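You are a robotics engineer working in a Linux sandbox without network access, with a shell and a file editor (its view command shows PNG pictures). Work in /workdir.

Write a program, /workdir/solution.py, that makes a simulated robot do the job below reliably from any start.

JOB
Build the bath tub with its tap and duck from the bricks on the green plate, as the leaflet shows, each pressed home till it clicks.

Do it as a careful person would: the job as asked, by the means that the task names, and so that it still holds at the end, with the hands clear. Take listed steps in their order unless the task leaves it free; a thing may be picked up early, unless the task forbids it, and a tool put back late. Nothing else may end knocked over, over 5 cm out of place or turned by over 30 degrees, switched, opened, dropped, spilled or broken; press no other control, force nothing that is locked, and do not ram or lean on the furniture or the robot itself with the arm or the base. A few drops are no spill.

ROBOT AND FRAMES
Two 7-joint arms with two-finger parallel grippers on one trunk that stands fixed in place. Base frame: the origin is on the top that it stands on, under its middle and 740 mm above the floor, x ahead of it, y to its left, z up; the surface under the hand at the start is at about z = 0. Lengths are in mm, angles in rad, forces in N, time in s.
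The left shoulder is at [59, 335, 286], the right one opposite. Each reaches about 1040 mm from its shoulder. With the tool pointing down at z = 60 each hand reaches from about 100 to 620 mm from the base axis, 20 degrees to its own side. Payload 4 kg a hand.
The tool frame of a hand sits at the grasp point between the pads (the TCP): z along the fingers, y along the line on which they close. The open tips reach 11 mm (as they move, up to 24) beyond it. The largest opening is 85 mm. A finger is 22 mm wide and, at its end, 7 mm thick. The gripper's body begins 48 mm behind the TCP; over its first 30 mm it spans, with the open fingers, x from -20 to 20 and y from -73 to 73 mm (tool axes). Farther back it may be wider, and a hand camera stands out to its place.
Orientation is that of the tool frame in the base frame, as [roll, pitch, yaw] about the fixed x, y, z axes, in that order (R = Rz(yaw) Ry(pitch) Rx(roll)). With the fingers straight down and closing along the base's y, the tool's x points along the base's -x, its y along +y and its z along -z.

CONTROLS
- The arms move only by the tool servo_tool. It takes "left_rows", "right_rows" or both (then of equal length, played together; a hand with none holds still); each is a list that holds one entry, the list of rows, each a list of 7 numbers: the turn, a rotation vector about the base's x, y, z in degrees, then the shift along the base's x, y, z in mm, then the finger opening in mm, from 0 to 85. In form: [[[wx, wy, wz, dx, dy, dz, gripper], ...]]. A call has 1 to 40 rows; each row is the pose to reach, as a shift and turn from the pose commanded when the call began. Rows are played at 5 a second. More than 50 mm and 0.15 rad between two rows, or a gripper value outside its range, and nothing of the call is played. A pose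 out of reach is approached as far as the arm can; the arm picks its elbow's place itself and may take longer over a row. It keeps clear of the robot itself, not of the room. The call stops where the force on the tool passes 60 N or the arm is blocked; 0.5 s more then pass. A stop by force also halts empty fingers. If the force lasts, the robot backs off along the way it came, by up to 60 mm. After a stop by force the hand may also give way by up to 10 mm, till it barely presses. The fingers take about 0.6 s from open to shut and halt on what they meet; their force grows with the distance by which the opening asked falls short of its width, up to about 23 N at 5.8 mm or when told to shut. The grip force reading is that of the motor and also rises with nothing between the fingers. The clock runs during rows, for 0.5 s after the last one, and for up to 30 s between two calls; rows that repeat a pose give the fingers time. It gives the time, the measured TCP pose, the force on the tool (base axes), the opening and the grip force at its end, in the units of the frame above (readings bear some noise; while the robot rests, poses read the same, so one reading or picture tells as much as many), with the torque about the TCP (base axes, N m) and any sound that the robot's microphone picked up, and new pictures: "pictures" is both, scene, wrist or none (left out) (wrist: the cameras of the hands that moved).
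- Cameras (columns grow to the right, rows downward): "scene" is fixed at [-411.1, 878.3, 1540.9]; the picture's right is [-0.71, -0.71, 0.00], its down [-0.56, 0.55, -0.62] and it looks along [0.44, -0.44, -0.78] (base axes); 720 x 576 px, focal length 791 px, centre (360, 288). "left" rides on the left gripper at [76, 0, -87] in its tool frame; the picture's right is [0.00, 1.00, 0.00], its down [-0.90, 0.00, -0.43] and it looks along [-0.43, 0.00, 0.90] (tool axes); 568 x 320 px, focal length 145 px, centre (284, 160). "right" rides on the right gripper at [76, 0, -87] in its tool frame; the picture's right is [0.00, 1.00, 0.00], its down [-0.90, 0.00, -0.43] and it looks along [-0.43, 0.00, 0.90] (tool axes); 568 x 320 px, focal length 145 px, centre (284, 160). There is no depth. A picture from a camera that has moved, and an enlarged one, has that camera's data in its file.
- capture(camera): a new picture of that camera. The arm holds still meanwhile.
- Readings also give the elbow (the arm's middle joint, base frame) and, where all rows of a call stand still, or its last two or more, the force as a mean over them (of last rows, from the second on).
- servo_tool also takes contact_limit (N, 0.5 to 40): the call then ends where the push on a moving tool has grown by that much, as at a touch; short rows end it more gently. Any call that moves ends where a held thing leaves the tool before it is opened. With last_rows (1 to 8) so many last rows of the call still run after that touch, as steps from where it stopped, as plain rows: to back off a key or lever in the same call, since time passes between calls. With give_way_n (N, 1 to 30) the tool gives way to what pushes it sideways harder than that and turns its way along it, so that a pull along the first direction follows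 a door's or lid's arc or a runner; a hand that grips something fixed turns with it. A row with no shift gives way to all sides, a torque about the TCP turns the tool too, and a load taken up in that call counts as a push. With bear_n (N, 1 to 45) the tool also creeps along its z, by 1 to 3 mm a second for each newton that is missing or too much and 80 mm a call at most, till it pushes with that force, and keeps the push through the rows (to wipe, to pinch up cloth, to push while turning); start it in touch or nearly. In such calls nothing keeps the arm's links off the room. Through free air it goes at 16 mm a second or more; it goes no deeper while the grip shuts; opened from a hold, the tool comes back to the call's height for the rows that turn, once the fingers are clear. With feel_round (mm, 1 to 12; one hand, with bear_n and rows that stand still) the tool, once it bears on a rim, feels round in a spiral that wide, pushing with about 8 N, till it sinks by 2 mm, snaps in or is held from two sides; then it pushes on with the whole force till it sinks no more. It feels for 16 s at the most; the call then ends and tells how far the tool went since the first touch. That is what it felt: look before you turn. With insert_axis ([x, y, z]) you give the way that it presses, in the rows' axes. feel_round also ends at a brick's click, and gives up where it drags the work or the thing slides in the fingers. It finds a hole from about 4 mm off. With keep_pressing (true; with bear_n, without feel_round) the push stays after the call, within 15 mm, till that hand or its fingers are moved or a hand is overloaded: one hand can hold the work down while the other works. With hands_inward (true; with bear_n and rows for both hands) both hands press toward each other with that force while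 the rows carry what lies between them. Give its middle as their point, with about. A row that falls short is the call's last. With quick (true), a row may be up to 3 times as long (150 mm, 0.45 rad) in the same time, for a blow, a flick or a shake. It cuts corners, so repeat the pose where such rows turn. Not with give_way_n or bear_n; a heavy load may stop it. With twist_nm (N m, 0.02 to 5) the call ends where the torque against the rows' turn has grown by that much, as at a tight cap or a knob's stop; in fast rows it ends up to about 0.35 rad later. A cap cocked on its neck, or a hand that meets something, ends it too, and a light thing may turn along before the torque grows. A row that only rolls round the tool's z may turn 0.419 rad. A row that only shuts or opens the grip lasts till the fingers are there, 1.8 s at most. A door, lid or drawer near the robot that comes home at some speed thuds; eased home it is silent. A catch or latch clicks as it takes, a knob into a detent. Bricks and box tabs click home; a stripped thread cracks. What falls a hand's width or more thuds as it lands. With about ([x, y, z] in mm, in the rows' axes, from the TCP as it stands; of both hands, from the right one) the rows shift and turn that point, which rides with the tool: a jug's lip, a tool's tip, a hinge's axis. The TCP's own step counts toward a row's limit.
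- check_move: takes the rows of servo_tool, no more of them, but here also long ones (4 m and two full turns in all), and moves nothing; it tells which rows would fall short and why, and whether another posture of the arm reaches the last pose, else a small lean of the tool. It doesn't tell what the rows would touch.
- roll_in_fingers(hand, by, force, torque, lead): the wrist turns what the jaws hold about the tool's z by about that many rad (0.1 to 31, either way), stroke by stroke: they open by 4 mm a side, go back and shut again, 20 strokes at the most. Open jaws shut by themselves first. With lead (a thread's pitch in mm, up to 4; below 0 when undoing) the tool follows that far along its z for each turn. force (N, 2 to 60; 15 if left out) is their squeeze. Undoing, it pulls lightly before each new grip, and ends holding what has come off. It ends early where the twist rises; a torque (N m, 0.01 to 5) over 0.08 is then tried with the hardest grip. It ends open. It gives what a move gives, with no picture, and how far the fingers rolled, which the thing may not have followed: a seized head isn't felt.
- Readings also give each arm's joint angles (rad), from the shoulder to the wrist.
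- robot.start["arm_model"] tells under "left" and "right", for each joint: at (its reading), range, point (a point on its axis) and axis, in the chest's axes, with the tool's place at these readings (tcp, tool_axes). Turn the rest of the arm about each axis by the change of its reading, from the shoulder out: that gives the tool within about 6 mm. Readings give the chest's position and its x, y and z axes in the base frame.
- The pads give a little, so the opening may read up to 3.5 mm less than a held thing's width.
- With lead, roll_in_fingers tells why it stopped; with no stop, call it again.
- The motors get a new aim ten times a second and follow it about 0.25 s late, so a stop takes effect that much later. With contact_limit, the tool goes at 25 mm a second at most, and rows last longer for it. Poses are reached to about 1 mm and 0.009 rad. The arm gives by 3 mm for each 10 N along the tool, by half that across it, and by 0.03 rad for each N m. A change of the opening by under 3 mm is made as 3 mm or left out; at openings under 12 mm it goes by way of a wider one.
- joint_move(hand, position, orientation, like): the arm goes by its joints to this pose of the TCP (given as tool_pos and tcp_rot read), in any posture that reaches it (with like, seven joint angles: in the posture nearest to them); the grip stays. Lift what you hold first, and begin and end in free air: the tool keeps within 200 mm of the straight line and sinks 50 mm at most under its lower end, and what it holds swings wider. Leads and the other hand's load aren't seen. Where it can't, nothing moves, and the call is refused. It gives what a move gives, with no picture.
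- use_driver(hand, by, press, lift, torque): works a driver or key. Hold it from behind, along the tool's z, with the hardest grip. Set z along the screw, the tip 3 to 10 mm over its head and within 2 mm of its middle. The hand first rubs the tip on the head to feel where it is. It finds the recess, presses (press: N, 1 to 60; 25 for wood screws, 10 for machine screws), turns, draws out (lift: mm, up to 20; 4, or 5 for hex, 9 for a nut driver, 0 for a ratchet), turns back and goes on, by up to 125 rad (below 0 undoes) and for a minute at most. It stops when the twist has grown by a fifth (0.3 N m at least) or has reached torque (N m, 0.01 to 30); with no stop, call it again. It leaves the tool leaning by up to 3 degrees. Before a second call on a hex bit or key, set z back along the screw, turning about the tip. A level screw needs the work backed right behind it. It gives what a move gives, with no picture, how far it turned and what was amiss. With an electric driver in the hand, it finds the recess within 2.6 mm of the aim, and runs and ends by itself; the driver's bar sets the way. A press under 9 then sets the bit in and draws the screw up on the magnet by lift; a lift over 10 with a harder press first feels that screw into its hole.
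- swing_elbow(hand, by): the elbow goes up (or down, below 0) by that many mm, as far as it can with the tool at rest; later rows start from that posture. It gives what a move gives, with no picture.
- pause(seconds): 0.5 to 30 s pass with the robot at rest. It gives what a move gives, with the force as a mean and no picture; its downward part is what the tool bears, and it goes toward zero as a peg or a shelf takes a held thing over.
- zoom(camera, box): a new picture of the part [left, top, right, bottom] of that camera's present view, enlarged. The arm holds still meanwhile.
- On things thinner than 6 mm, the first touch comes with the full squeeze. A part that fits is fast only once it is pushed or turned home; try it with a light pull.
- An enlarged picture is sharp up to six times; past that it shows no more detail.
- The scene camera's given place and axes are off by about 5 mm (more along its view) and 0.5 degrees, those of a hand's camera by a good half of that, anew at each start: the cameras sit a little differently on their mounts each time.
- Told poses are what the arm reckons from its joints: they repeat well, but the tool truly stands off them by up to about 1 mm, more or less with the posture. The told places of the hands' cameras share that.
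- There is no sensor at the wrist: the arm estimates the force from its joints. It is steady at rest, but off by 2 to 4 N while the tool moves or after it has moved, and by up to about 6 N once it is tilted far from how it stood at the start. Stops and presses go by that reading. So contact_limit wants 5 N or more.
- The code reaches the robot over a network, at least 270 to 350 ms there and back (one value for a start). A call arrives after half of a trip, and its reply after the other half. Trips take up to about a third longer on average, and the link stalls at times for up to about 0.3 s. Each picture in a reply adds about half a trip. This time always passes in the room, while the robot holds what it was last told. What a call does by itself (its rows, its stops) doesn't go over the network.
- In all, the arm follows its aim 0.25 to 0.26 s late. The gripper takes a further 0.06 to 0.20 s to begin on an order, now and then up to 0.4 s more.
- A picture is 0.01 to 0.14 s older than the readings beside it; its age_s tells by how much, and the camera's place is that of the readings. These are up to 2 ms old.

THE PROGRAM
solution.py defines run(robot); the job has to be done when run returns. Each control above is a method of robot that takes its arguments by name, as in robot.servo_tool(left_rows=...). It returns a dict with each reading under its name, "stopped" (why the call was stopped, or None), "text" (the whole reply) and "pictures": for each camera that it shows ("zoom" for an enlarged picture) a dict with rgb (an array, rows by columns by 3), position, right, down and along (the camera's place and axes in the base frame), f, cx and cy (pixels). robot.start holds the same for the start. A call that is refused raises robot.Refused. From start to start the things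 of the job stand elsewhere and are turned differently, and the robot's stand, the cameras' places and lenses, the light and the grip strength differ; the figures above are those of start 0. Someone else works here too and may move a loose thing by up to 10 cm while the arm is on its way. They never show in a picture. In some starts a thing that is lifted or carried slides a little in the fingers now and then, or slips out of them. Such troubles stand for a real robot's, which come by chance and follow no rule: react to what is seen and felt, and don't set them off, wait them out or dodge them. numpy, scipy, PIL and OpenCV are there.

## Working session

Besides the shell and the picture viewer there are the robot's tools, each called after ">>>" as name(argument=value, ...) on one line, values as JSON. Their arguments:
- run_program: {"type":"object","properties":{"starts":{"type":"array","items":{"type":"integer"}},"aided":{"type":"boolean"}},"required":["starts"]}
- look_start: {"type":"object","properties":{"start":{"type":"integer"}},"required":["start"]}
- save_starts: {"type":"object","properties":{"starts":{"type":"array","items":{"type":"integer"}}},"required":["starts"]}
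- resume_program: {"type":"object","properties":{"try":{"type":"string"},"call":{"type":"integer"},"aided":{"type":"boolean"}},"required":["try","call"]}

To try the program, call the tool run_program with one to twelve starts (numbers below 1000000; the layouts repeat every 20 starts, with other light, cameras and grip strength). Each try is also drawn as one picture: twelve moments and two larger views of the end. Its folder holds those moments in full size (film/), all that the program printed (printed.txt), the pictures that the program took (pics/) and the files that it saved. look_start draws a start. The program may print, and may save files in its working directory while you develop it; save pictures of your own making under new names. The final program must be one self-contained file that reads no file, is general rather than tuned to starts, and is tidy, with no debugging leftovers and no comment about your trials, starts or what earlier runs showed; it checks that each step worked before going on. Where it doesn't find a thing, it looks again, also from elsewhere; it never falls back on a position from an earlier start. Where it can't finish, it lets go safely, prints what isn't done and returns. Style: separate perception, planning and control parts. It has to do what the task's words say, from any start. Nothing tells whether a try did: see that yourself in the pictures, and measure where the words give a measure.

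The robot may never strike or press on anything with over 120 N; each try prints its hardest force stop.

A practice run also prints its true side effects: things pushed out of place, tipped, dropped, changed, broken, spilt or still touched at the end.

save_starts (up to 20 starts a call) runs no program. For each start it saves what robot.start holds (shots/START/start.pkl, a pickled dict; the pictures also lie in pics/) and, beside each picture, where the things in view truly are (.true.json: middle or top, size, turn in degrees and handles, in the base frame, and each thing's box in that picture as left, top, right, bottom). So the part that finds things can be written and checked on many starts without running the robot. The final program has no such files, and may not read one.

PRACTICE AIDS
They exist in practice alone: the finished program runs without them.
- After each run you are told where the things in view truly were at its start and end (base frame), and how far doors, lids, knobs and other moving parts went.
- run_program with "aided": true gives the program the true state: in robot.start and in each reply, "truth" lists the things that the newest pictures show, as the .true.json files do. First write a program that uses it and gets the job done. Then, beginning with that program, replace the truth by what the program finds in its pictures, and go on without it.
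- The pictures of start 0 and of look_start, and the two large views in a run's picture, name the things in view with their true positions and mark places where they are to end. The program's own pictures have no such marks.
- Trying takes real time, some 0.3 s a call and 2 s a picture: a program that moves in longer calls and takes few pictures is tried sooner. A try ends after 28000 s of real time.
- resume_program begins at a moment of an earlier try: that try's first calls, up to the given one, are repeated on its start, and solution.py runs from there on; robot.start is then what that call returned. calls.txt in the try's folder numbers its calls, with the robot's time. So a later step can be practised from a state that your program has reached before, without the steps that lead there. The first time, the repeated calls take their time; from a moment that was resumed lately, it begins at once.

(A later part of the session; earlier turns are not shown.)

```bash
cd /workdir; cat dev/src/b_vision.py
```

```text
# ======================================================================================
# Perception
# ======================================================================================

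class View:
    """A picture with its camera.

    `mount` corrects the told camera pose, in the camera's own frame. `screens` are boxes
    known to stand in the way, such as the fingers.
    """

    def __init__(self, picture, mount=None, screens=()):
        self.rgb = np.asarray(picture["rgb"])[:, :, :3].astype(np.float32)
        self.f, self.centre = float(picture["f"]), np.array([picture["cx"], picture["cy"]], float) - 0.5
        axes = np.column_stack([picture["right"], picture["down"], picture["along"]])
        self.told = pose_of(picture["position"], Rotation.from_matrix(axes).as_rotvec())
        self.pose = self.told if mount is None else self.told @ mount
        self.screens = list(screens)
        self._edges = None

    def project(self, points):
        local = apply(inverse(self.pose), points)
        return self.f * local[..., :2] / np.maximum(local[..., 2:], 1.0) + self.centre

    def inside(self, pixels, margin=0):
        height, width = self.rgb.shape[:2]
        return ((pixels[..., 0] >= margin) & (pixels[..., 0] <= width - 1 - margin)
                & (pixels[..., 1] >= margin) & (pixels[..., 1] <= height - 1 - margin))

    def shows(self, points, margin=4):
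        return self.inside(self.project(points), margin) & ~hidden(self.pose[:3, 3], points, self.screens)

    def pixel_size(self, point):
        """Millimetres that one pixel spans at a point."""
        return max(1.0, apply(inverse(self.pose), point)[2]) / self.f

    def rectify(self, image, plane, low, high, cell):
        """The image as it lies on the x-y plane of a pose, from corner `low` to `high`."""
        size = np.ceil((np.asarray(high) - low) / cell).astype(int) + 1
        to_camera = (inverse(self.pose) @ plane)[:3, [0, 1, 3]]
        lens = np.array([[self.f, 0, self.centre[0]], [0, self.f, self.centre[1]], [0, 0, 1]])
        grid = np.array([[cell, 0, low[0]], [0, cell, low[1]], [0, 0, 1]])
        return cv2.warpPerspective(image, lens @ to_camera @ grid, tuple(size),
                                   flags=cv2.INTER_LINEAR | cv2.WARP_INVERSE_MAP, borderMode=cv2.BORDER_REPLICATE)

    @property
    def edges(self):
        """Gradients (x, y) of the brightness and of each colour, relative to the local level, and their noise."""
        if self._edges is None:
            layers = np.dstack([self.rgb.mean(axis=2), self.rgb]) + np.float32([10, 20, 20, 20])
            smooth, level = cv2.GaussianBlur(layers, (0, 0), 0.9), cv2.GaussianBlur(layers, (0, 0), 9)
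            across = cv2.Sobel(smooth, cv2.CV_32F, 1, 0, ksize=3, scale=0.125) / level
            down = cv2.Sobel(smooth, cv2.CV_32F, 0, 1, ksize=3, scale=0.125) / level
            noise = np.percentile(np.hypot(across[::3, ::3, 0], down[::3, ::3, 0]), 35)
            self._edges = across, down, max(float(noise), 0.002)
        return self._edges


def sample(image, pixels):
    pixels = pixels.astype(np.float32)
    return cv2.remap(image, pixels[..., 0], pixels[..., 1], cv2.INTER_LINEAR, borderMode=cv2.BORDER_REPLICATE)


def stud_map(view, plane, low, high, cell=0.5):
    """How much each spot of a plane looks like a stud's top: a bright ring round a dark hole."""
    bright = np.log(view.rgb.mean(axis=2) + 10)
    middle = apply(plane, [*((np.asarray(low) + high) / 2), 0])
    bright = cv2.GaussianBlur(bright, (0, 0), max(0.5, 0.3 / view.pixel_size(middle)))
    flat = view.rectify(bright, plane, low, high, cell)
    slope = [cv2.Sobel(flat, cv2.CV_32F, *order, ksize=3, scale=0.125 / cell) for order in ((1, 0), (0, 1))]
    strength = slope[0] ** 2 + slope[1] ** 2
    scale = np.sqrt(strength + 0.3 * cv2.GaussianBlur(strength, (0, 0), 3 / cell) + 0.012 ** 2)
    reach = int(6.5 / cell)
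    y, x = np.mgrid[-reach:reach + 1, -reach:reach + 1] * cell
    radius = np.maximum(np.hypot(x, y), 1e-6)
    hole, rim = (np.exp(-0.5 * ((radius - r) / 0.35) ** 2) for r in (HOLE_R, STUD_R + 0.1))
    ring = 0.65 * hole / hole.sum() - 0.35 * rim / rim.sum()
    return sum(cv2.filter2D(part / scale, -1, (ring * axis / radius).astype(np.float32))
               for part, axis in zip(slope, (x, y)))


HOLE, RIM, OUTLINE = range(3)


@lru_cache(maxsize=None)
def edge_samples(kind):
    """Points on a piece's edges, as rows of: point, tangent, outward, facing, sort of edge."""
    rows = []
    up = (0, 0, 1)
    count = 8 if kind is BASE else 16
    for stud, angle in itertools.product(kind.studs, np.arange(count) * 2 * math.pi / count):
        out, along = np.array([math.cos(angle), math.sin(angle), 0]), (-math.sin(angle), math.cos(angle), 0)
        rows += [[*(stud + radius * out), *along, *out, *up, sort] for radius, sort in ((HOLE_R, HOLE), (STUD_R, RIM))]
    border = []
    if kind.round:
        for angle in np.arange(40) * math.pi / 20:
            out = np.array([math.cos(angle), math.sin(angle), 0])
            border.append((kind.half[0] * out, out))
    else:
        for axis, sign in itertools.product((0, 1), (1, -1)):
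            out, along = sign * np.eye(3)[axis], np.eye(3)[1 - axis]
            reach = kind.half[1 - axis] - 2
            border += [(kind.half[axis] * out + s * along, out) for s in np.linspace(-reach, reach, int(reach / 1.6))]
    for point, out in border:
        along = np.cross(up, out)
        rows.append([*point[:2], kind.height, *along, *out, *up, OUTLINE])
        rows.append([*point, *along, *out, *out, OUTLINE])
    return np.array(rows)


def crosses(start, ends, low, high):
    """Which of the sight lines from `start` to `ends` pass through a box."""
    way = ends - start
    way = np.where(np.abs(way) < 1e-9, 1e-9, way)
    near, far = (np.asarray(low) - start) / way, (np.asarray(high) - start) / way
    enter, leave = np.minimum(near, far).max(axis=1), np.maximum(near, far).min(axis=1)
    return (enter < leave) & (enter < 1) & (leave > 0)


def box_of(kind, pose, margin=0.0):
    """A piece with its studs as (pose, low corner, high corner)."""
    half = kind.half + margin
    return pose, np.array([*-half, -margin]), np.array([*half, kind.height + STUD_H + margin])


def hidden(eye, points, boxes):
    result = np.zeros(len(points), bool)
    for pose, low, high in boxes:
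        back = inverse(pose)
        result |= crosses(apply(back, eye), apply(back, points), low, high)
    return result


def visible_edges(view, parts, pose):
    """The edge samples of joined parts [(kind, pose in the whole)] that a view shows, in the whole's frame."""
    eye = apply(inverse(pose), view.pose[:3, 3])
    found = []
    for index, (kind, place) in enumerate(parts):
        rows = edge_samples(kind).copy()
        sight = apply(inverse(place), eye) - rows[:, :3]
        keep = np.einsum("ij,ij->i", rows[:, 9:12], sight) > 0.25 * np.linalg.norm(sight, axis=1)
        upper = (rows[:, 12] == OUTLINE) & (rows[:, 2] > 0)
        for height in (0, STUD_H):
            spot = rows[upper, :2] + sight[upper, :2] * height / np.maximum(sight[upper, 2:], 1.0)
            keep[upper] &= np.linalg.norm(spot[:, None] - kind.studs[:, :2], axis=2).min(axis=1) > STUD_R + 1.0
        rows = rows[keep]
        rows[:, :3] = apply(place, rows[:, :3])
        for first in (3, 6):
            rows[:, first:first + 3] = rows[:, first:first + 3] @ place[:3, :3].T
        others = [(at, np.array([*-other.half - 0.5, 0.3]), np.array([*other.half + 0.5, other.height + 0.3]))
                  for k, (other, at) in enumerate(parts) if k != index]
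        found.append(rows[~hidden(eye, rows[:, :3], others)])
    rows = np.vstack(found)
    return rows[view.shows(apply(pose, rows[:, :3]))]


def match_edges(view, rows, pose, reach):
    """Seeks each sample's edge across it. Gives its distance (mm), strength, and its change with the pose."""
    points = apply(pose, rows[:, :3])
    pixels = view.project(points)
    tangent = view.project(points + 0.1 * rows[:, 3:6] @ pose[:3, :3].T) - pixels
    outward = (view.project(points + 0.1 * rows[:, 6:9] @ pose[:3, :3].T) - pixels) / 0.1
    normal = tangent[:, ::-1] * [1, -1] / np.maximum(np.linalg.norm(tangent, axis=1, keepdims=True), 1e-9)
    normal *= np.sign(np.einsum("ij,ij->i", normal, outward))[:, None]
    local = apply(inverse(view.pose), points)
    size = np.maximum(local[:, 2], 1.0) / view.f
    steps = np.linspace(-reach, reach, 17)
    line = pixels[:, None] + normal[:, None] * (steps[None, :, None] / size[:, None, None])
    across, down, noise = view.edges
    across, down = sample(across, line), sample(down, line)
    slope = across * normal[:, None, :1] + down * normal[:, None, 1:]
    askew = np.abs(across * normal[:, None, 1:] - down * normal[:, None, :1])
    sort = rows[:, 12:13]
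    strength = np.where(sort == HOLE, slope[..., 0] - 0.5 * askew[..., 0],
                        np.where(sort == RIM, -slope[..., 0] - 0.5 * askew[..., 0],
                                 (np.abs(slope) - 0.5 * askew)[..., 1:].max(axis=2)))
    left, middle, right = strength[:, :-2], strength[:, 1:-1], strength[:, 2:]
    peaks = np.where((middle > left) & (middle >= right), middle, 0) * np.exp(-(steps[1:-1] / reach) ** 2)
    at = np.arange(len(rows)), peaks.argmax(axis=1)
    bend = np.minimum(left[at] - 2 * middle[at] + right[at], -1e-9)
    distance = steps[1:-1][at[1]] + np.clip(0.5 * (left[at] - right[at]) / bend, -0.5, 0.5) * (steps[1] - steps[0])
    found = np.where(peaks[at] > 0, middle[at], 0)
    across_ray = np.column_stack([normal, -np.einsum("ij,ij->i", normal, local[:, :2]) * size ** -1 / view.f])
    push = across_ray @ (inverse(view.pose) @ pose)[:3, :3]
    widen = np.eye(3)[rows[:, 12].astype(int)] * np.einsum("ij,ij->i", push, rows[:, 6:9])[:, None]
    change = np.hstack([push, np.cross(rows[:, :3], push), widen])
    return distance, found ** 2 / (found ** 2 + (4 * noise) ** 2), change


@dataclass
class Fit:
    pose: np.ndarray
    studs: float        # share of the visible stud edges that the picture bears out
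    outline: float      # the same for the outlines
    samples: int

    @property
    def score(self):
        return (self.studs + self.outline) / 2

    @property
    def good(self):
        return self.studs > 0.38 and self.outline > 0.25


def fit_edges(views, parts, pose, prior=None, reaches=(1.5, 1.0, 0.8, 0.6, 0.6, 0.6)):
    """Moves joined parts until their edges lie on those of the views.

    `prior` is (pose, six sigmas): what is known of the shift and turn from that pose, in its axes.
    The three sorts of edge may each lie a little wide or narrow, as light and blur have it.
    """
    reference, sigmas = prior or (pose, (20, 20, 20, 0.3, 0.3, 0.3))
    coarseness = max(1.0, views[0].pixel_size(pose[:3, 3]) / 0.5)
    stiffness = np.diag(1 / np.array([*sigmas, *[0.05 * coarseness ** 3] * 3]) ** 2)
    widen = np.zeros(3)
    for round_, reach in enumerate(np.maximum(reaches, 0.6 * coarseness)):
        if round_ % 3 == 0:
            samples = [visible_edges(view, parts, pose) for view in views]
            if sum(map(len, samples)) < 30:
                return Fit(pose, 0.0, 0.0, 0)
        matches = [match_edges(view, rows, pose, reach) for view, rows in zip(views, samples) if len(rows)]
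        distance, clear, change = (np.concatenate(part) for part in zip(*matches))
        off = inverse(reference) @ pose
        drift = np.array([*off[:3, 3], *rotvec_of(off), 0, 0, 0])
        step = np.array([0, 0, 0, 0, 0, 0, *widen])
        for _ in range(4):
            weight = clear / (1 + ((distance - change @ step) / (0.3 * reach)) ** 2) ** 2 / 0.2 ** 2
            step = np.linalg.solve((change.T * weight) @ change + stiffness,
                                   (change.T * weight) @ distance - stiffness @ drift)
        pose, widen = pose @ pose_of(step[:3], step[3:6]), step[6:]
    borne = clear * np.exp(-0.5 * ((distance - change @ step) / (0.25 * coarseness)) ** 2)
    on_outline = np.vstack(samples)[:, 12] == OUTLINE
    return Fit(pose, float(borne[~on_outline].sum() / max(1, (~on_outline).sum())),
               float(borne[on_outline].sum() / max(1, on_outline.sum())), len(borne))


def find_studs(views, plane, low, high, cell=0.5):
    """Likely stud tops on a plane, in views from one place: their x and y on it, and how clear they are."""
    found = []
    for view in views:
        grid = np.array([[x, y, 0] for x in np.linspace(low[0], high[0], 41) for y in np.linspace(low[1], high[1], 41)])
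        covered = grid[view.inside(view.project(apply(plane, grid))), :2]
        if not len(covered):
            continue
        slack = (np.asarray(high) - low) / 40
        first, last = np.maximum(covered.min(axis=0) - slack, low), np.minimum(covered.max(axis=0) + slack, high)
        response = stud_map(view, plane, first, last, cell)
        peaks = (response >= cv2.dilate(response, np.ones((int(9 / cell) | 1,) * 2))) & (response > 0.3)
        row, col = (index + 1 for index in np.nonzero(peaks[1:-1, 1:-1]))
        spots = np.column_stack([col, row]).astype(float)
        for axis, (down, across) in enumerate(((0, 1), (1, 0))):
            before, after = response[row - down, col - across], response[row + down, col + across]
            spots[:, axis] += 0.5 * (before - after) / np.minimum(before - 2 * response[row, col] + after, -1e-6)
        spots = spots * cell + first
        seen = view.shows(apply(plane, np.column_stack([spots, np.zeros(len(spots))])), margin=6)
        found += list(np.column_stack([spots, response[row, col]])[seen])
    found = np.array(sorted(found, key=lambda stud: -stud[2])).reshape(-1, 3)
    twice = [second for _, second in KDTree(found[:, :2]).query_pairs(4.0)]
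    found = np.delete(found, twice, axis=0)
    return found[:, :2], found[:, 2]


def stud_lattices(spots, clarity):
    """Groups studs into grids. Gives for each a map from (column, row) to the stud's index."""
    free = np.ones(len(spots), bool)
    groups = []
    for seed in np.argsort(-clarity):
        if not free[seed] or clarity[seed] < 0.45:
            continue
        offset = spots - spots[seed]
        length = np.linalg.norm(offset, axis=1)
        near = np.nonzero(free & (np.abs(length / PITCH - 1) < 0.3))[0]
        best, best_value = None, 1.7
        for a, b in itertools.permutations(near, 2):
            area = offset[a, 0] * offset[b, 1] - offset[a, 1] * offset[b, 0]
            if area < 0.93 * length[a] * length[b] or abs(length[a] / length[b] - 1) > 0.33:
                continue
            miss = np.linalg.norm(offset - offset[a] - offset[b], axis=1)
            c = miss.argmin()
            value = clarity[[seed, a, b, c]].sum() - 0.15 * miss[c]
            if miss[c] < 1.5 and free[c] and value > best_value:
                best, best_value = {(0, 0): seed, (1, 0): a, (0, 1): b, (1, 1): c}, value
        if best:
            grow_lattice(best, spots, clarity, free)
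            free[list(best.values())] = False
            groups.append(best)
    return groups


def grow_lattice(cells, spots, clarity, free):
    """Adds the studs that continue a grid, each foretold from the known studs nearest to it."""
    tried = set(cells)
    while True:
        border = {(i + di, j + dj) for i, j in cells for di, dj in ((1, 0), (-1, 0), (0, 1), (0, -1))} - tried
        if not border:
            return
        tried |= border
        known = np.array([[i, j, 1.0] for i, j in cells])
        places = spots[list(cells.values())]
        for cell in border:
            weight = 1 / (1 + np.linalg.norm(known[:, :2] - cell, axis=1, keepdims=True) ** 2)
            guess = np.array([*cell, 1]) @ np.linalg.lstsq(known * weight, places * weight, rcond=None)[0]
            miss = np.linalg.norm(spots - guess, axis=1)
            index = miss.argmin()
            if miss[index] < 1.4 and free[index] and clarity[index] > 0.4:
                cells[cell] = index


def lattice_windows(cells, kind):
    """The ways in which a kind's studs can cover a grid, as (points on the piece, stud indices)."""
    grid, index = np.array(list(cells)), np.array(list(cells.values()))
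    size = np.array([kind.cols, kind.rows])
    ways = []
    for turned in ([grid] if kind.cols == kind.rows else [grid, grid[:, ::-1] * [1, -1]]):
        for corner in itertools.product(*(range(low - n + 1, high + 1)
                                          for low, high, n in zip(turned.min(axis=0), turned.max(axis=0), size))):
            within = np.all((turned >= corner) & (turned < corner + size), axis=1)
            if within.sum() >= max(4, len(grid) - 1 - len(grid) // 12):
                flat = (turned[within] - corner - (size - 1) / 2) * PITCH
                ways.append((np.column_stack([flat, np.full(len(flat), kind.height + STUD_H)]), index[within]))
    return ways


def pose_from_studs(view, model, seen, ground, sigmas, tilt=(0, 0)):
    """The pose that puts model points on the sight lines to `seen`, about upright on the plane `ground`."""
    eye, local = apply(inverse(ground), view.pose[:3, 3]), apply(inverse(ground), seen)
    flat = eye + (local - eye) * ((model[0, 2] - eye[2]) / (local[:, 2:] - eye[2]))
    a, b = (points[:, 0] + 1j * points[:, 1] for points in (model, flat))
    yaw = np.angle(np.vdot(a - a.mean(), b - b.mean()))
    middle = b.mean() - a.mean() * np.exp(1j * yaw)
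    guess = ground @ pose_of((middle.real, middle.imag, 0), (0, 0, yaw)) @ pose_of(rotvec=(*tilt, 0))
    pixels, size = view.project(seen), view.pixel_size(guess[:3, 3])

    def misfit(step):
        moved = apply(guess @ pose_of(step[:3], step[3:]), model)
        return np.concatenate([(view.project(moved) - pixels).ravel() * size / 0.15, step / sigmas])

    step = least_squares(misfit, np.zeros(6), loss="soft_l1", max_nfev=20).x
    return guess @ pose_of(step[:3], step[3:])


HUES = {"orange": (0, 30), "yellow": (24, 60), "green": (100, 175), "blue": (185, 235), "pink": (305, 358)}


def colours_at(views, points):
    """The colour names that fit the surroundings of some points. Glare is left out where it can be."""
    round_about = np.array([[x, y, 0] for x in range(-5, 6, 2) for y in range(-5, 6, 2)])
    points = (points[:, None] + round_about).reshape(-1, 3)
    colours = np.vstack([sample(view.rgb, view.project(points)[:, None])[view.inside(view.project(points)), 0]
                         for view in views])
    vivid = np.ptp(colours, axis=1) / (colours.max(axis=1) + 25)
    colour = colours[vivid >= np.percentile(vivid, 65)].mean(axis=0)
    hue, saturation, _ = cv2.cvtColor(colour[None, None].astype(np.float32) / 255, cv2.COLOR_RGB2HSV)[0, 0]
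    warm = hue < 70
    names = {name for name, (low, high) in HUES.items() if low <= hue <= high and saturation > (0.45 if warm else 0.22)}
    if saturation < (0.42 if warm else 0.3):
        names |= {"white", "grey"}
    return names


def identify(views, ground, low, high, kinds=KINDS, rise=4.0):
    """The upright pieces that stand within about `rise` of the plane `ground`, between two corners on it."""
    plane = ground @ pose_of((0, 0, np.mean([kind.height for kind in kinds]) + STUD_H))
    spots, clarity = find_studs(views, plane, low, high)
    tops = apply(plane, np.column_stack([spots, np.zeros(len(spots))]))
    sigmas = np.array([20, 20, rise, 0.15, 0.15, 0.3])
    pieces = []
    for cells in stud_lattices(spots, clarity):
        names = colours_at(views, tops[list(cells.values())])
        middle = tops[list(cells.values())].mean(axis=0)
        near = [view for view in views if view.inside(view.project(middle), -70 / view.pixel_size(middle))]
        trials = [(kind, model, tops[index]) for kind in kinds if kind.colour in names
                  and len(cells) > kind.cols for model, index in lattice_windows(cells, kind)]
        best = None
        for tilts in ([(0, 0)], [(0.25, 0), (-0.25, 0), (0, 0.25), (0, -0.25)]):
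            for (kind, model, seen), tilt in itertools.product(trials, tilts):
                pose = pose_from_studs(near[0], model, seen, ground, sigmas, tilt)
                fit = fit_edges(near, [(kind, np.eye(4))], pose, (pose, sigmas))
                if fit.good and (best is None or fit.score > best.score):
                    best = Piece(kind, fit.pose, fit.score)
            if best and best.score > 0.62:
                break
        if best:
            pieces.append(best)
    return pieces


def fit_work(views, built, pose, reach=2.0):
    """The base plate with what is built on it, fitted from a pose that is nearly right."""
    prior = pose, (10, 10, 5, 0.05, 0.05, 0.1)
    return fit_edges(views, work_parts(built), pose, prior, (reach, (reach + 1) / 2, 1.0, 0.7, 0.6, 0.6))


def best_stud_offset(views, built, fit):
    """Guards a fit of the work against being off by whole studs."""
    def worth(pose):
        return fit_edges(views, work_parts(built), pose, (pose, (0.05,) * 3 + (0.001,) * 3), (0.6,)).score

    for _ in range(BASE.cols):
        others = [fit.pose @ pose_of((i * PITCH, j * PITCH, 0)) for i, j in ((1, 0), (-1, 0), (0, 1), (0, -1))]
        best = max(others, key=worth)
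        if worth(best) <= worth(fit.pose) + 0.02:
            break
        fit = fit_work(views, built, best, 1.0)
    return fit


def find_work(views, built, low, high):
    """Seeks the base plate, with what is built on it, anywhere between two corners on the table."""
    ground = pose_of((0, 0, 4))
    plane = ground @ pose_of((0, 0, BASE.height + STUD_H))
    spots, clarity = find_studs(views, plane, low, high)
    tops = apply(plane, np.column_stack([spots, np.zeros(len(spots))]))
    green = [cells for cells in stud_lattices(spots, clarity)
             if len(cells) >= 6 and "green" in colours_at(views, tops[list(cells.values())])]
    if not green:
        return None
    sigmas, nearest = np.array([20, 20, 4, 0.05, 0.05, 0.3]), KDTree(views[0].project(tops))
    guesses = [pose_from_studs(views[0], model, tops[index], ground, sigmas)
               for model, index in lattice_windows(max(green, key=len), BASE)]

    def studs_met(pose):
        miss = nearest.query(views[0].project(apply(pose, BASE.studs)))[0] * views[0].pixel_size(pose[:3, 3])
        return np.sum(miss < 2.0)

    fits = [fit_work(views, built, pose @ turn_z(turn))
            for pose in sorted(guesses, key=studs_met)[-4:] for turn in BASE.turns[:2 if built else 1]]
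    fits = [fit for fit in fits if fit.good]
    return best_stud_offset(views, built, max(fits, key=lambda fit: fit.score)) if fits else None


def track_work(views, built, last):
    """The pose of the work, sought first where it was and then all round. None if the views don't show it."""
    fit = fit_work(views, built, last, 3.0)
    fit = best_stud_offset(views, built, fit) if fit.good else find_work(views, built, last[:2, 3] - 220, last[:2, 3] + 220)
    if fit is None:
        return None
    fit, kept = fit_work(views, built, fit.pose, 1.0), nearest_turn(BASE, fit.pose, last)
    if not within(kept, fit.pose, math.inf, 1.0):
        fit = max(fit, fit_work(views, built, kept, 1.0), key=lambda one: one.score + 0.03 * within(one.pose, kept, math.inf, 1.0))
    return fit.pose


def track_piece(views, kind, guess):
    """A piece that is expected near the pose `guess`, or None."""
    parts, sigmas = [(kind, np.eye(4))], (5, 2, 5, 0.05, 0.15, 0.1)
    reaches = 2.5, 1.5, 1.0, 0.8, 0.6, 0.6
    fit = fit_edges(views, parts, guess, (guess, sigmas), reaches)
    if fit.studs < 0.55 or fit.outline < 0.3:
        found = identify(views, guess, -kind.half - 30, kind.half + 30, [kind], rise=8.0)
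        poses = [pose for piece in found if within(pose := nearest_turn(kind, piece.pose, guess), guess, 30, 0.9)]
        poses += [guess @ pose_of((x, 0, z)) for x in (0, -4, 4) for z in (4, 8, -4, -8)]
        fit = max([fit, *(fit_edges(views, parts, pose, None, reaches) for pose in poses)], key=lambda one: one.studs + one.score)
    if fit.studs < 0.38 or fit.score < 0.36:
        return None
    if tilt_of(inverse(guess) @ fit.pose) < 0.02:
        sigmas = (5, 2, 5, 0.0015, 0.0015, 0.1)
    return Piece(kind, fit_edges(views, parts, fit.pose, (guess, sigmas), (0.6,) * 3).pose, fit.score)


def shown_whole(views, piece):
    """Whether the views show a piece's top with its surroundings, so that it can't be part of a longer one."""
    x, y = piece.kind.half + [8, -4]
    points = apply(piece.pose, [[i * x, j * y, piece.kind.height + STUD_H + 2] for i in (-1, 1) for j in (-1, 1)])
    return np.any([view.shows(points, 2) for view in views], axis=0).all()


def solve_mount(sights, height):
    """A hand camera's true seat, from sights (told camera pose, base plate in the camera's frame).

    The plate lies level at a known height. Gives the seat, the plate's pose, and the largest misfit.
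    """
    first = sights[0][0] @ sights[0][1]

    def poses(x):
        return pose_of(x[:3], x[3:6]), pose_of((x[6], x[7], height), (0, 0, x[8]))

    def misfit(x):
        mount, plate = poses(x)
        offs = [inverse(plate) @ told @ mount @ seen for told, seen in sights]
        return np.concatenate([*(off[:3, 3] for off in offs), *(130 * rotvec_of(off) for off in offs), x[:3] / 12, 40 * x[3:6]])

    result = least_squares(misfit, [0, 0, 0, 0, 0, 0, *first[:2, 3], yaw_of(first)], x_scale="jac")
    return *poses(result.x), np.abs(result.fun).max()


AREA_LOW, AREA_HIGH, CELL = np.array([-100.0, -800.0]), np.array([800.0, 800.0]), 2.0


def cells_of(points):
    return (np.asarray(points)[..., :2] - AREA_LOW) / CELL


def fill(grid, points, value, grow=0.0):
    """Raises a grid of the table to `value` within the hull of some points, grown by `grow`."""
    ring = grow * np.array([[math.cos(a), math.sin(a)] for a in np.arange(8) * math.pi / 4])
    hull = cv2.convexHull(np.round(cells_of(np.asarray(points)[:, None, :2] + ring).reshape(-1, 2) * 8).astype(np.int32))
    np.maximum(grid, cv2.fillConvexPoly(np.zeros_like(grid), hull, float(value), shift=3), out=grid)


def table_grid():
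    return np.zeros(tuple(np.ceil((AREA_HIGH - AREA_LOW) / CELL).astype(int)[::-1] + 1), np.float32)


def table_layers(views, height, covers):
    """Masks of the table, seen from above: where views show the board, bare wood, or anything at all."""
    rows, cols = np.indices(table_grid().shape)
    points = np.column_stack([cols.ravel() * CELL + AREA_LOW[0], rows.ravel() * CELL + AREA_LOW[1], np.full(cols.size, height)])
    board, wood, seen = table_grid(), table_grid(), table_grid()
    for view in views:
        flat = view.rectify(cv2.GaussianBlur(view.rgb, (0, 0), 0.6), pose_of((0, 0, height)), AREA_LOW, AREA_HIGH, CELL)
        red, green, blue = cv2.split(flat)
        covered = table_grid()
        eye = view.pose[:3, 3]
        for corners in covers:
            fill(covered, eye + (corners - eye) * ((height - eye[2]) / (corners[:, 2:] - eye[2])), 1, grow=5)
        clear = view.shows(points, 1).reshape(rows.shape) & (covered == 0)
        weight = clear / (1 + (np.linalg.norm(points - eye, axis=1).reshape(rows.shape) / eye[2]) ** 6)
        board += weight * np.clip((blue - 0.5 * (red + green)) / (red + green + blue + 20) * 12 + 0.5, 0, 1)
        wood += weight * ((red > green) & (green > blue) & (blue < 0.8 * red) & (blue > 0.25 * red))
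        seen += weight
    return board / np.maximum(seen, 1e-9), wood / np.maximum(seen, 1e-9), seen > 0


def find_board(board, seen, near):
    """The corners of the play board that lies round the point `near`, or None."""
    count, labels = cv2.connectedComponents(cv2.morphologyEx((board > 0.5).astype(np.uint8), cv2.MORPH_OPEN, np.ones((5, 5))))
    about = table_grid()
    fill(about, [near], 1, grow=220)
    shares = np.bincount(labels[about > 0], minlength=count)
    shares[0] = 0
    if shares.max() * CELL ** 2 < 10000:
        return None
    mask = (labels == shares.argmax()).astype(np.uint8)
    centre, size, angle = cv2.minAreaRect(cv2.findNonZero(mask))
    outside = cv2.dilate((seen & (mask == 0)).astype(np.uint8), np.ones((3, 3)))
    border = cv2.findNonZero(mask & outside)[:, 0] - np.array(centre)

    def gaps(shape):
        local = apply(turn_z(-shape[0]), np.column_stack([border, np.zeros(len(border))]))[:, :2] - shape[1:3]
        return (np.abs(local) - shape[3:]).max(axis=1)

    shape = least_squares(gaps, [math.radians(angle), 0, 0, size[0] / 2, size[1] / 2], loss="cauchy", f_scale=0.7).x
    corners = [[*(shape[1:3] + (shape[3:] + 1.4) * sign), 0] for sign in ((1, 1), (1, -1), (-1, -1), (-1, 1))]
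    return (apply(turn_z(shape[0]), corners)[:, :2] + centre) * CELL + AREA_LOW


def backdrop_heights(wood, seen, start):
    """A bound on the height of what stands on the table beyond x = `start`, such as the leaflet."""
    first = int(cells_of([start, 0])[0])
    strange = cv2.morphologyEx((seen & (wood < 0.4)).astype(np.uint8), cv2.MORPH_OPEN, np.ones((7, 7)))
    strange[:, :first] = 0
    strange = cv2.dilate(strange, np.ones((21, 3)))
    depth = np.cumsum(np.maximum.accumulate(strange, axis=1), axis=1) * CELL
    return np.minimum(np.where(depth > 0, 10 + 2 * depth, 0), 275).astype(np.float32)
```

```bash
cd /workdir; cat dev/src/c_plan.py; cat dev/src/d_control.py
```

```text
# ======================================================================================
# Planning
# ======================================================================================

BOARD_H = 6.0
LOOSE_H = 32.0                # nothing that lies loose on the table reaches higher
FINGER_HALF = 11.0
HOVER = 50.0                  # a hand looks at a piece from this far above its grasp
TOOL_DOWN = pose_of(rotvec=(math.pi, 0, 0))


def straight(start, goal, step, turn_step=0.12):
    """Poses on the straight way to `goal`, without the start."""
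    distance, angle = gap_between(start, goal)
    count = max(1, math.ceil(max(distance / step, angle / turn_step)))
    shift, turn = goal[:3, 3] - start[:3, 3], rotvec_of(inverse(start) @ goal)
    return [pose_of(shift * k / count) @ start @ pose_of(rotvec=turn * k / count) for k in range(1, count + 1)]


def tip_reach(opening):
    """How far the fingertips stand beyond the TCP. They swing on an arc."""
    return math.sqrt(57 ** 2 - (opening / 2 - 6.3) ** 2) - 32.95


def hand_boxes(opening):
    """The hand as boxes (low corner, high corner) in the tool frame, from the fingertips back."""
    tip, gap = tip_reach(opening), opening / 2
    finger = [((-FINGER_HALF, gap, tip - 14), (FINGER_HALF, gap + 8, tip)),
              ((-FINGER_HALF, gap, tip - 38), (FINGER_HALF, gap + 12, tip - 14)),
              ((-14, gap + 3, tip - 38), (14, gap + 23, tip - 24)),
              ((-19, gap - 4, -48), (19, gap + 33, tip - 38))]
    boxes = [box for low, high in finger
             for box in ((low, high), ((low[0], -high[1], low[2]), (high[0], -low[1], high[2])))]
    body, wrist = ((-20, -73, -100), (20, 73, -48)), ((-45, -45, -330), (45, 45, -80))
    camera = ((50, -45, -120), (100, 45, -72))
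    return np.array([*boxes, body, wrist, camera], float)


def skin(low, high, step):
    """Points on the faces of a box."""
    axes = [np.linspace(a, b, math.ceil((b - a) / step) + 1) for a, b in zip(low, high)]
    points = np.array(list(itertools.product(*axes)))
    return points[np.any((points == low) | (points == high), axis=1)]


@lru_cache(maxsize=None)
def hand_points(opening):
    """Points round the hand, in the tool frame: close on the fingers, with a margin farther back."""
    boxes = hand_boxes(opening)
    return np.vstack([*(skin(low, high, 4) for low, high in boxes[:4]),
                      *(skin(low - 1, high + 1, 9) for low, high in boxes[4:8]),
                      *(skin(low - 5, high + 5, 18) for low, high in boxes[8:])])


def footprint(kind, margin=0.0):
    """Points all over a piece's underside."""
    half = kind.half + margin
    points = skin([*-half, 0], [*half, 0], 4)
    return points[np.linalg.norm(points, axis=1) <= half[0] + 1] if kind.round else points


def heights_at(heights, points):
    cells = np.clip(np.round(cells_of(points)).astype(int), 0, np.array(heights.shape[::-1]) - 1)
    return heights[cells[..., 1], cells[..., 0]]


def clearance(heights, pose, points):
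    """The least height of some points over what is under them."""
    points = apply(pose, points)
    return float((points[:, 2] - heights_at(heights, points)).min())


def add_piece(heights, kind, pose, grow):
    corners = corners_of(kind, pose)
    top = corners[:, 2].max()
    if kind.round:
        corners = apply(pose, [[kind.half[0] * math.cos(a), kind.half[0] * math.sin(a), z]
                               for a in np.arange(16) * math.pi / 8 for z in (0, kind.height)])
    fill(heights, corners, top, grow)


class World:
    """What is known of the table: the fixed things, the loose pieces, and the work on its base plate."""

    def __init__(self):
        self.board = None
        self.fixed = table_grid()
        self.pieces = []
        self.work = None
        self.built = 0
        self.tried = []           # tool poses that have been tried since the last piece went home

    @property
    def target(self):
        """The pose that the next piece is to get."""
        return self.work @ MODEL[self.built][1]

    @property
    def headroom(self):
        """How far above its place the next piece is clear of all that is built."""
        top = max(place[2, 3] + kind.height for kind, place in work_parts(self.built)) + STUD_H
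        return top + 20 - MODEL[self.built][1][2, 3]

    @property
    def ledges(self):
        """The planes on the work on which a fallen piece can lie."""
        tops = {round(place[2, 3] + kind.height + STUD_H, 1) for kind, place in work_parts(self.built)}
        return [self.work @ pose_of((0, 0, top)) for top in sorted(tops)]

    @property
    def missing(self):
        """The kinds that are still needed but not known to lie anywhere."""
        return Counter(kind for kind, _ in MODEL[self.built:]) - Counter(piece.kind for piece in self.pieces)

    def times_tried(self, tool):
        return sum(within(tool, other, 8, 0.12) for other in self.tried)

    def on_work(self, piece):
        return bool(np.all(np.abs(apply(inverse(self.work), piece.middle)[:2]) < BASE.half))

    def in_work(self, piece):
        """Whether what was seen as a loose piece is a part of the work itself."""
        return any(np.all(np.abs(apply(inverse(self.work @ place), piece.middle) - [0, 0, kind.height / 2])
                          < [*kind.half, kind.height / 2 + 1]) for kind, place in MODEL[:self.built])

    def work_screens(self):
        return [box_of(kind, self.work @ place, 1.0) for kind, place in MODEL[:self.built]]

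    def set_fixed(self, board, backdrop, shoulders):
        self.board, self.fixed = board, backdrop.copy()
        if board is not None:
            fill(self.fixed, board, BOARD_H, grow=1.0)
        for shoulder in shoulders:
            fill(self.fixed, [shoulder], shoulder[2] + 60, grow=52)

    def heights(self, without=None, grow=1.0, grow_work=1.0):
        heights = self.fixed.copy()
        for piece in self.pieces:
            if piece is not without:
                add_piece(heights, piece.kind, piece.pose, grow)
        if self.work is not None:
            for kind, place in work_parts(self.built):
                add_piece(heights, kind, self.work @ place, grow_work)
        return heights

    def travel_heights(self):
        """Heights to pass over, with room for things that may have been moved since they were seen."""
        return np.maximum(self.heights(grow=10, grow_work=35), LOOSE_H)

    def settled(self, piece, eye):
        """A piece seen from afar, slid along the sight line until it rests on the table or the board."""
        if self.on_work(piece):
            return piece
        pose = upright(piece.pose) if tilt_of(piece.pose) < 0.08 else piece.pose
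        sink = clearance(np.minimum(self.fixed, BOARD_H), pose, footprint(piece.kind, -4))
        sight = pose[:3, 3] - eye
        return Piece(piece.kind, pose_of(-sink * sight / sight[2]) @ pose if sink < 7 else pose, piece.score)

    def note(self, piece):
        """Takes in a piece that was seen, in place of any known one that it overlaps."""
        self.pieces = [other for other in self.pieces if not overlapping(piece, other)] + [piece]

    def margin_on_board(self, point):
        if self.board is None:
            return math.inf
        return cv2.pointPolygonTest(self.board.astype(np.float32), (float(point[0]), float(point[1])), True)


def overlapping(a, b):
    """Whether two pieces claim the same room."""
    return any(np.all(np.abs(apply(inverse(first.pose), second.middle) - [0, 0, first.kind.height / 2])
                      < [*first.kind.half + 6, first.kind.height / 2 + 8]) for first, second in ((a, b), (b, a)))


@lru_cache(maxsize=None)
def joints_of(index):
    """For each piece that a piece of the model sits on: the first and last stud column they share, along its x."""
    kind, place = MODEL[index]
    joints = []
    for other, below in work_parts(index):
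        shared = [x for x in np.unique(kind.studs[:, 0]) if abs(place[0, 3] + x - below[0, 3]) < other.half[0]]
        if shared and abs(below[2, 3] + other.height - place[2, 3]) < 0.1:
            joints.append((min(shared), max(shared)))
    return joints


def bearing_middle(index):
    """Where along a piece a push bears evenly on the studs under it."""
    return (np.min(joints_of(index)) + np.max(joints_of(index))) / 2


def free_side(index):
    """The way along x (1 or -1) that leads a piece away from a neighbour on its own level; 0 if it has none."""
    kind, place = MODEL[index]
    for other, beside in MODEL[:index]:
        apart = place[0, 3] - beside[0, 3]
        if abs(apart) < kind.half[0] + other.half[0] + 1 and beside[2, 3] + other.height > place[2, 3] + 0.1:
            return math.copysign(1, apart)
    return 0


class Reach:
    """What an arm can reach, from the robot's model of it."""

    MOST_ROLL = 2.45

    def __init__(self, start, side):
        model = start["arm_model"][side]
        points = np.array(start["chest position"]) + np.array(model["point"]) @ np.array(start["chest axes"])
        self.shoulder = np.array([*points[0][:2], points[1][2]])
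        self.hand_length = math.dist(model["tcp"], model["point"][5])
        upper, fore = math.dist(points[1], points[3]), math.dist(points[3], points[5])
        far, near = (math.sqrt(upper ** 2 + fore ** 2 + 2 * upper * fore * math.cos(bend)) for bend in model["range"][3])
        self.near, self.far = near + 16, far - 16
        self.swing_sense = np.sign(model["axis"][0][2])
        self.roll_sense = -np.sign(np.dot(model["axis"][6], model["tool_axes"][2]))

    def wrist(self, pose):
        """The wrist as seen from the shoulder: radius, bearing and height."""
        x, y, z = pose[:3, 3] - self.hand_length * pose[:3, 2] - self.shoulder
        return np.array([math.hypot(x, y), math.atan2(y, x), z])

    def roll(self, pose):
        """How far the hand's camera is turned from facing away from the shoulder."""
        return wrap(yaw_of(pose) - self.wrist(pose)[1])

    def plain_posture(self, pose):
        """Joint angles near to those with which the arm stands in one upright plane, its hand high and pointing down."""
        return [float(self.swing_sense * self.wrist(pose)[1]), 0.0, 0.0, 1.85, 0.0, 1.4, float(self.roll_sense * self.roll(pose))]

    def strain(self, *poses):
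        """A cost for the worst of some tool poses; infinite if one is out of reach."""
        worst = 0.0
        for pose in poses:
            radius, _, height = self.wrist(pose)
            span, roll = math.hypot(radius, height), abs(self.roll(pose))
            spare = min(span - self.near, self.far - span, radius - 150)
            if spare < 0 or roll > self.MOST_ROLL:
                return math.inf
            worst = max(worst, 2 * math.exp(-spare / 25) + (roll / 2) ** 4)
        return worst


def route(arm, goal, heights, load=None):
    """Poses that take a hand to `goal`: round its shoulder, and over all that stands between.

    `load` are points on a held piece, in the tool frame. A load is carried low.
    """
    reach, ends = arm.reach, (arm.pose, goal)
    last_joint = reach.roll_sense * arm.joints[6]
    rolls = last_joint + wrap(reach.roll(arm.pose) - last_joint), reach.roll(goal)
    leans = [rotvec_of(turn_z(-yaw_of(pose)) @ pose @ TOOL_DOWN) for pose in ends]
    first, last = (np.array([*reach.wrist(pose), roll, *lean]) for pose, roll, lean in zip(ends, rolls, leans))
    points = hand_points(round(arm.opening))
    if load is not None:
        points = np.vstack([points, load])
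    sweep = (gap_between(*ends)[0] + 60 * abs(last[3] - first[3]))
    shares = np.linspace(0, 1, math.ceil(sweep / 8) + 2)
    poses, needs = [], []
    for share in shares:
        radius, bearing, height, roll, *lean = first + share * (last - first)
        pose = turn_z(bearing + roll) @ pose_of(rotvec=lean) @ TOOL_DOWN
        pose[:3, 3] = reach.shoulder + [radius * math.cos(bearing), radius * math.sin(bearing), height] + reach.hand_length * pose[:3, 2]
        crowded = math.sqrt(max(0.0, reach.near ** 2 - radius ** 2)) - height if radius < reach.near else -math.inf
        spare = min(clearance(heights, pose, points) - 14, -crowded)
        low = min(end[2, 3] for end in ends) if load is not None and 0 < share < 1 else pose[2, 3]
        poses.append(pose)
        needs.append(max(low, pose[2, 3] - spare))
    apart = np.abs(shares[:, None] - shares) * sweep
    levels = (np.array(needs) - 1.2 * np.maximum(apart - 20, 0)).max(axis=1)
    return thinned([arm.pose, *(raised(pose, level - pose[2, 3]) for pose, level in zip(poses, levels)), goal])


def thinned(poses, step=32.0, turn_step=0.13):
    """Evenly spaced poses along a path, one to a row. Its first and last legs are kept, with a halt at their corners."""
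    rows = straight(poses[0], poses[1], step * 0.6) + [poses[1]] * bool(gap_between(poses[0], poses[1])[0] > 5)
    fine = [pose for a, b in zip(poses[1:-2], poses[2:-1]) for pose in straight(a, b, step / 4, turn_step / 4)]
    for pose, following in zip(fine, fine[1:]):
        distance, angle = gap_between(rows[-1], following)
        if distance > step or angle > turn_step:
            rows.append(pose)
    return rows + [poses[-2]] * (1 + bool(gap_between(poses[-2], poses[-1])[0] > 5)) + straight(poses[-2], poses[-1], step * 0.5)


@dataclass(eq=False)
class Grasp:
    """A way to take a piece."""
    arm: object
    piece: Piece
    tool: np.ndarray      # the tool's pose when the fingers shut
    hold: np.ndarray      # the piece's pose in the tool frame
    width: float
    opening: float
    direct: bool          # the piece can be built in from this hold

    @property
    def hover(self):
        return raised(self.entry, HOVER - 24)

    @property
    def entry(self):
        """The pose from which the fingers slide down along the piece's sides."""
        return pose_of(24 * self.piece.pose[:3, 2]) @ self.tool


@lru_cache(maxsize=None)
def ways_to_hold(kind, middle, plain):
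    """Tool poses in a piece's frame, as (cost, pose, width between the pads).

    Plain ones stand square over the piece near `middle`, as it has to be held to be pressed home.
    """
    tips = [(0, 1.3), (0.4, 2.1), (1.2, 2.9), (2.5, 3.6)] if kind.height < BRICK_H else [(0, 8), (0.6, 11), (2, 13.5)]
    leans = [0] if plain else [0, *(sign * lean for lean in (0.15, 0.3, 0.45, 0.6, 0.75) for sign in (1, -1))]
    ways = []
    for spin in np.arange(16 if kind.round else 4) * (math.pi / 8 if kind.round else math.pi / 2):
        endwise = kind.cols != kind.rows and abs(math.sin(spin)) > 0.5
        width = 2 * kind.half[0 if endwise else 1]
        if endwise and (plain or width > 70):
            continue
        room = 4 if plain or kind.round else kind.half[1 if endwise else 0] - 8
        shifts = sorted({0, room, -room, room / 2, -room / 2})
        for lean, shift, (cost, tip) in itertools.product(leans, shifts, tips):
            if lean and kind.height == BRICK_H:
                tip = max(2.0, tip - 14 * abs(lean))
            pose = (pose_of((middle if plain else 0, 0, tip + FINGER_HALF * abs(math.sin(lean))), (0, 0, spin))
                    @ pose_of((shift, 0, 0), (0, lean, 0)) @ pose_of((0, 0, tip_reach(width))) @ TOOL_DOWN)
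            cost += 4 * abs(lean) + abs(shift) * (0.5 if plain else 0.1) + endwise + 0.8 * abs(math.sin(2 * spin))
            ways.append((cost, pose, width))
    return ways


def placing_strain(world, arm, hold, heights):
    """The cost of building in the next piece from a hold; infinite if it can't be done."""
    tool = world.target @ inverse(hold)
    strain = arm.reach.strain(tool, raised(tool, world.headroom))
    if (strain == math.inf or clearance(heights, tool, hand_points(46)) < 1.5
            or clearance(heights, world.target, footprint(MODEL[world.built][0], -5)) < -STUD_H - 3):
        return math.inf
    return strain + 2 * world.times_tried(tool)


def best_grasp(world, arms, pieces, plain):
    """The best way to take one of some pieces, or None. What has been tried before counts against a way."""
    options = []
    heights = {piece: world.heights(without=piece) for piece in pieces}
    for piece, arm in itertools.product(pieces, arms):
        for cost, way, width in ways_to_hold(piece.kind, bearing_middle(world.built) if plain else 0.0, plain):
            if plain:
                cost += placing_strain(world, arm, inverse(way), heights[piece])
            for turn in piece.kind.turns if plain else [0]:
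                tool = piece.pose @ turn_z(turn) @ way
                total = cost + arm.reach.strain(tool, raised(tool, HOVER)) if cost < math.inf else cost
                if total < math.inf and (tried := world.times_tried(tool)) < 2:
                    distance, angle = gap_between(arm.pose, raised(tool, HOVER))
                    total += 4 * tried + 0.3 * min(distance / 40, 1) + distance / 500 + 0.35 * angle
                    options += [(total + extra, Grasp(arm, piece, tool, inverse(way), width, round(width + gap), plain))
                                for extra, gap in ((0, 14), (0.5, 9), (1.5, 5.5))]
    for _, grasp in sorted(options, key=lambda option: option[0]):
        poses = [(grasp.tool, grasp.opening), (grasp.tool, round(grasp.width) + 3), (grasp.entry, grasp.opening)]
        if all(clearance(heights[grasp.piece], pose, hand_points(opening)) > 0.5 for pose, opening in poses):
            return grasp
    return None


def plan_grasp(world, arms):
    """A grasp for the next piece. If it can't be built in from where it lies, one to move it, or a neighbour.

    A piece that has fallen onto the work comes first.
    """
    wanted = [piece for piece in world.pieces if piece.kind is MODEL[world.built][0]]
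    strays = [piece for piece in world.pieces if world.on_work(piece)]
    neighbours = [other for other in world.pieces if other not in wanted
                  and any(math.dist(other.middle, piece.middle) < other.kind.half[0] + piece.kind.half[0] + 35 for piece in wanted)]
    choices = [([piece for piece in strays if piece in wanted], True), (strays, False),
               (wanted, True), (wanted, False), (neighbours, False)]
    return next(filter(None, (best_grasp(world, arms, pieces, plain) for pieces, plain in choices)), None)


def plan_set_down(world, arms, arm, kind, hold, width):
    """A pose over a free, level spot at which to let a held piece go, if possible one from which it can be built in."""
    heights, here = world.heights(grow=6, grow_work=12), arm.pose @ hold
    wanted, hand = kind is MODEL[world.built][0], hand_points(round(width + 10))
    stilts = max(0.0, -apply(inverse(hold), hand)[:, 2].min())

    def remoteness(spot):
        spans = [math.dist(spot, other.reach.shoulder[:2]) for other in arms]
        return math.dist(spot, here[:2, 3]) + 5 * sum(max(0, 290 - span, span - 640) for span in spans)

    under, fallback, tried = footprint(kind, 12), None, 0
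    for spot in sorted(itertools.product(range(150, 490, 20), range(-440, 460, 20)), key=remoteness):
        level = float(heights_at(heights, spot))
        for turn in sorted(np.arange(-6, 6) * math.pi / 6, key=abs) if level <= BOARD_H and stilts < 15 else ():
            pose = pose_of((*spot, level), (0, 0, yaw_of(here) + turn))
            tool = raised(pose, stilts) @ inverse(hold)
            if (np.any(heights_at(heights, apply(pose, under)) != level) or arm.reach.strain(tool, raised(tool, HOVER)) > 1.5
                    or clearance(heights, raised(tool, 2), hand) < 0 or world.times_tried(tool)):
                continue
            if not wanted or best_grasp(world, arms, [Piece(kind, pose)], True):
                return raised(pose, stilts)
            fallback, tried = raised(pose, stilts) if fallback is None else fallback, tried + 1
            if tried > 60:
                return fallback
    return fallback


# ======================================================================================
# Control
# ======================================================================================

class Setback(Exception):
    """A step did not work. The job takes stock and tries again."""


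@dataclass
class Load:
    """The piece in a hand."""
    kind: Kind
    hold: np.ndarray      # its pose in the tool frame
    width: float


class Arm:
    """One arm with its gripper and its camera."""

    TILE = np.array([142, 80])                  # the part of the camera's picture that one enlargement takes
    NEAR_TILES = [(213, 72), (213, 144)]        # between and before the fingers
    FAR_TILES = [(left, top) for left in (146, 280) for top in (0, 72, 144)]

    def __init__(self, robot, side):
        self.robot, self.side = robot, side
        self.reach = Reach(robot.start, side)
        self.clicks = 0
        self.mount = np.eye(4)
        self.load = None
        self._read(robot.start)
        self.asked_opening = min(85.0, self.opening)

    def _read(self, reply):
        self.clicks += str(reply.get("heard", "")).count("click")
        if f"{self.side}_tool_pos" in reply:
            turn = Rotation.from_euler("xyz", reply[f"{self.side}_tcp_rot"]).as_rotvec()
            self.pose = pose_of(reply[f"{self.side}_tool_pos"], turn)
            self.force = np.array(reply[f"{self.side}_ft_force"], float)
            self.opening = float(np.clip(reply[f"{self.side}_opening"], 0, 85))
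            self.joints = reply[f"{self.side}_joint angles"]

    def _call(self, name, **arguments):
        try:
            reply = getattr(self.robot, name)(**arguments)
        except self.robot.Refused as refusal:
            raise Setback(f"the {self.side} arm refused a call: {refusal}") from refusal
        self._read(reply)
        return reply

    def _rows(self, rows, **options):
        """Plays rows of turn and shift. Tells whether they ran to their end."""
        rows = [[*map(float, row), float(self.asked_opening)] for row in rows]
        reply = self._call("servo_tool", **{f"{self.side}_rows": [rows]}, **options)
        if self.load and not self.holds(self.load.width):
            kind, self.load = self.load.kind, None
            raise Setback(f"the {kind.name} slipped out of the fingers")
        return not reply["stopped"]

    def holds(self, width):
        return -4.5 < self.opening - width < 3

    def follow(self, poses, **options):
        """Moves through poses, one to a row. Tells whether the last was reached without a stop."""
        poses = [*poses, poses[-1]]
        while poses:
            turns = (rotvec_of(pose @ inverse(self.pose)) for pose in poses[:40])
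            rows = [[*np.degrees(turn), *(pose[:3, 3] - self.pose[:3, 3])]
                    for pose, turn in zip(poses, itertools.takewhile(lambda turn: np.linalg.norm(turn) < 2.7, turns))]
            if not (self._rows(rows, **options) and within(self.pose, poses[len(rows) - 1], 7, 0.06)):
                return False
            poses = poses[len(rows):]
        return True

    def go(self, goal, step=15.0, **options):
        return self.follow(straight(self.pose, goal, step), **options)

    def settle(self, goal):
        """Comes down onto a near goal from straight above, since the arm leaves out steps of under a millimetre."""
        above = raised(goal, max(3.0, self.pose[2, 3] - goal[2, 3]))
        poses = [*straight(self.pose, above, 6), *straight(above, goal, 4)]
        return self.follow(poses, **({"contact_limit": 8} if len(poses) > 3 else {}))

    def shift(self, step):
        return self.go(pose_of(step) @ self.pose)

    def rise(self, height):
        return self.shift((0, 0, height))

    def untwist(self):
        """With the hand high up: undoes the twist that the upper arm gathers as it moves about."""
        if abs(self.joints[2]) > 1.0:
            with contextlib.suppress(Setback):
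                self._call("joint_move", hand=self.side, position=self.pose[:3, 3].tolist(), like=self.reach.plain_posture(self.pose),
                           orientation=Rotation.from_matrix(self.pose[:3, :3]).as_euler("xyz").tolist())

    def grip(self, opening):
        self.asked_opening = opening
        self._rows([np.zeros(6)] * 2)

    def release(self, gap):
        width, self.load = self.load.width, None
        self.grip(min(85.0, width + gap))

    def press(self, limit, enough):
        """Pushes down in short steps until `enough(sink, push)` or the push reaches `limit`; then eases off."""
        start, idle, depth, push = self.pose[2, 3], self.force[2], 0.0, 0.0
        while push < limit - 1.5 and depth < limit:
            step = float(np.clip((limit - push) / 4, 2, 6))
            count = math.ceil(step / 1.2)
            ran = self._rows([[0, 0, 0, 0, 0, -step * min(k, count) / count] for k in range(1, count + 2)])
            if not ran:
                return
            depth, push = depth + step, self.force[2] - idle
            if enough(start - self.pose[2, 3], push):
                break
        spring = depth - (start - self.pose[2, 3])
        self._rows([[0, 0, 0, 0, 0, spring * share] for share in (0.4, 0.8, 1, 1)])

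    def _view(self, picture):
        screens = [(self.pose, low - 1.5, high + 1.5) for low, high in hand_boxes(self.opening)[:-1]]
        return View(picture, self.mount, screens)

    def look(self, tiles=NEAR_TILES):
        boxes = [[*corner, *map(int, corner + self.TILE)] for corner in tiles]
        return [self._view(self._call("zoom", camera=self.side, box=box)["pictures"]["zoom"]) for box in boxes]

    def look_wide(self):
        return self._view(self._call("capture", camera=self.side)["pictures"][self.side])
```

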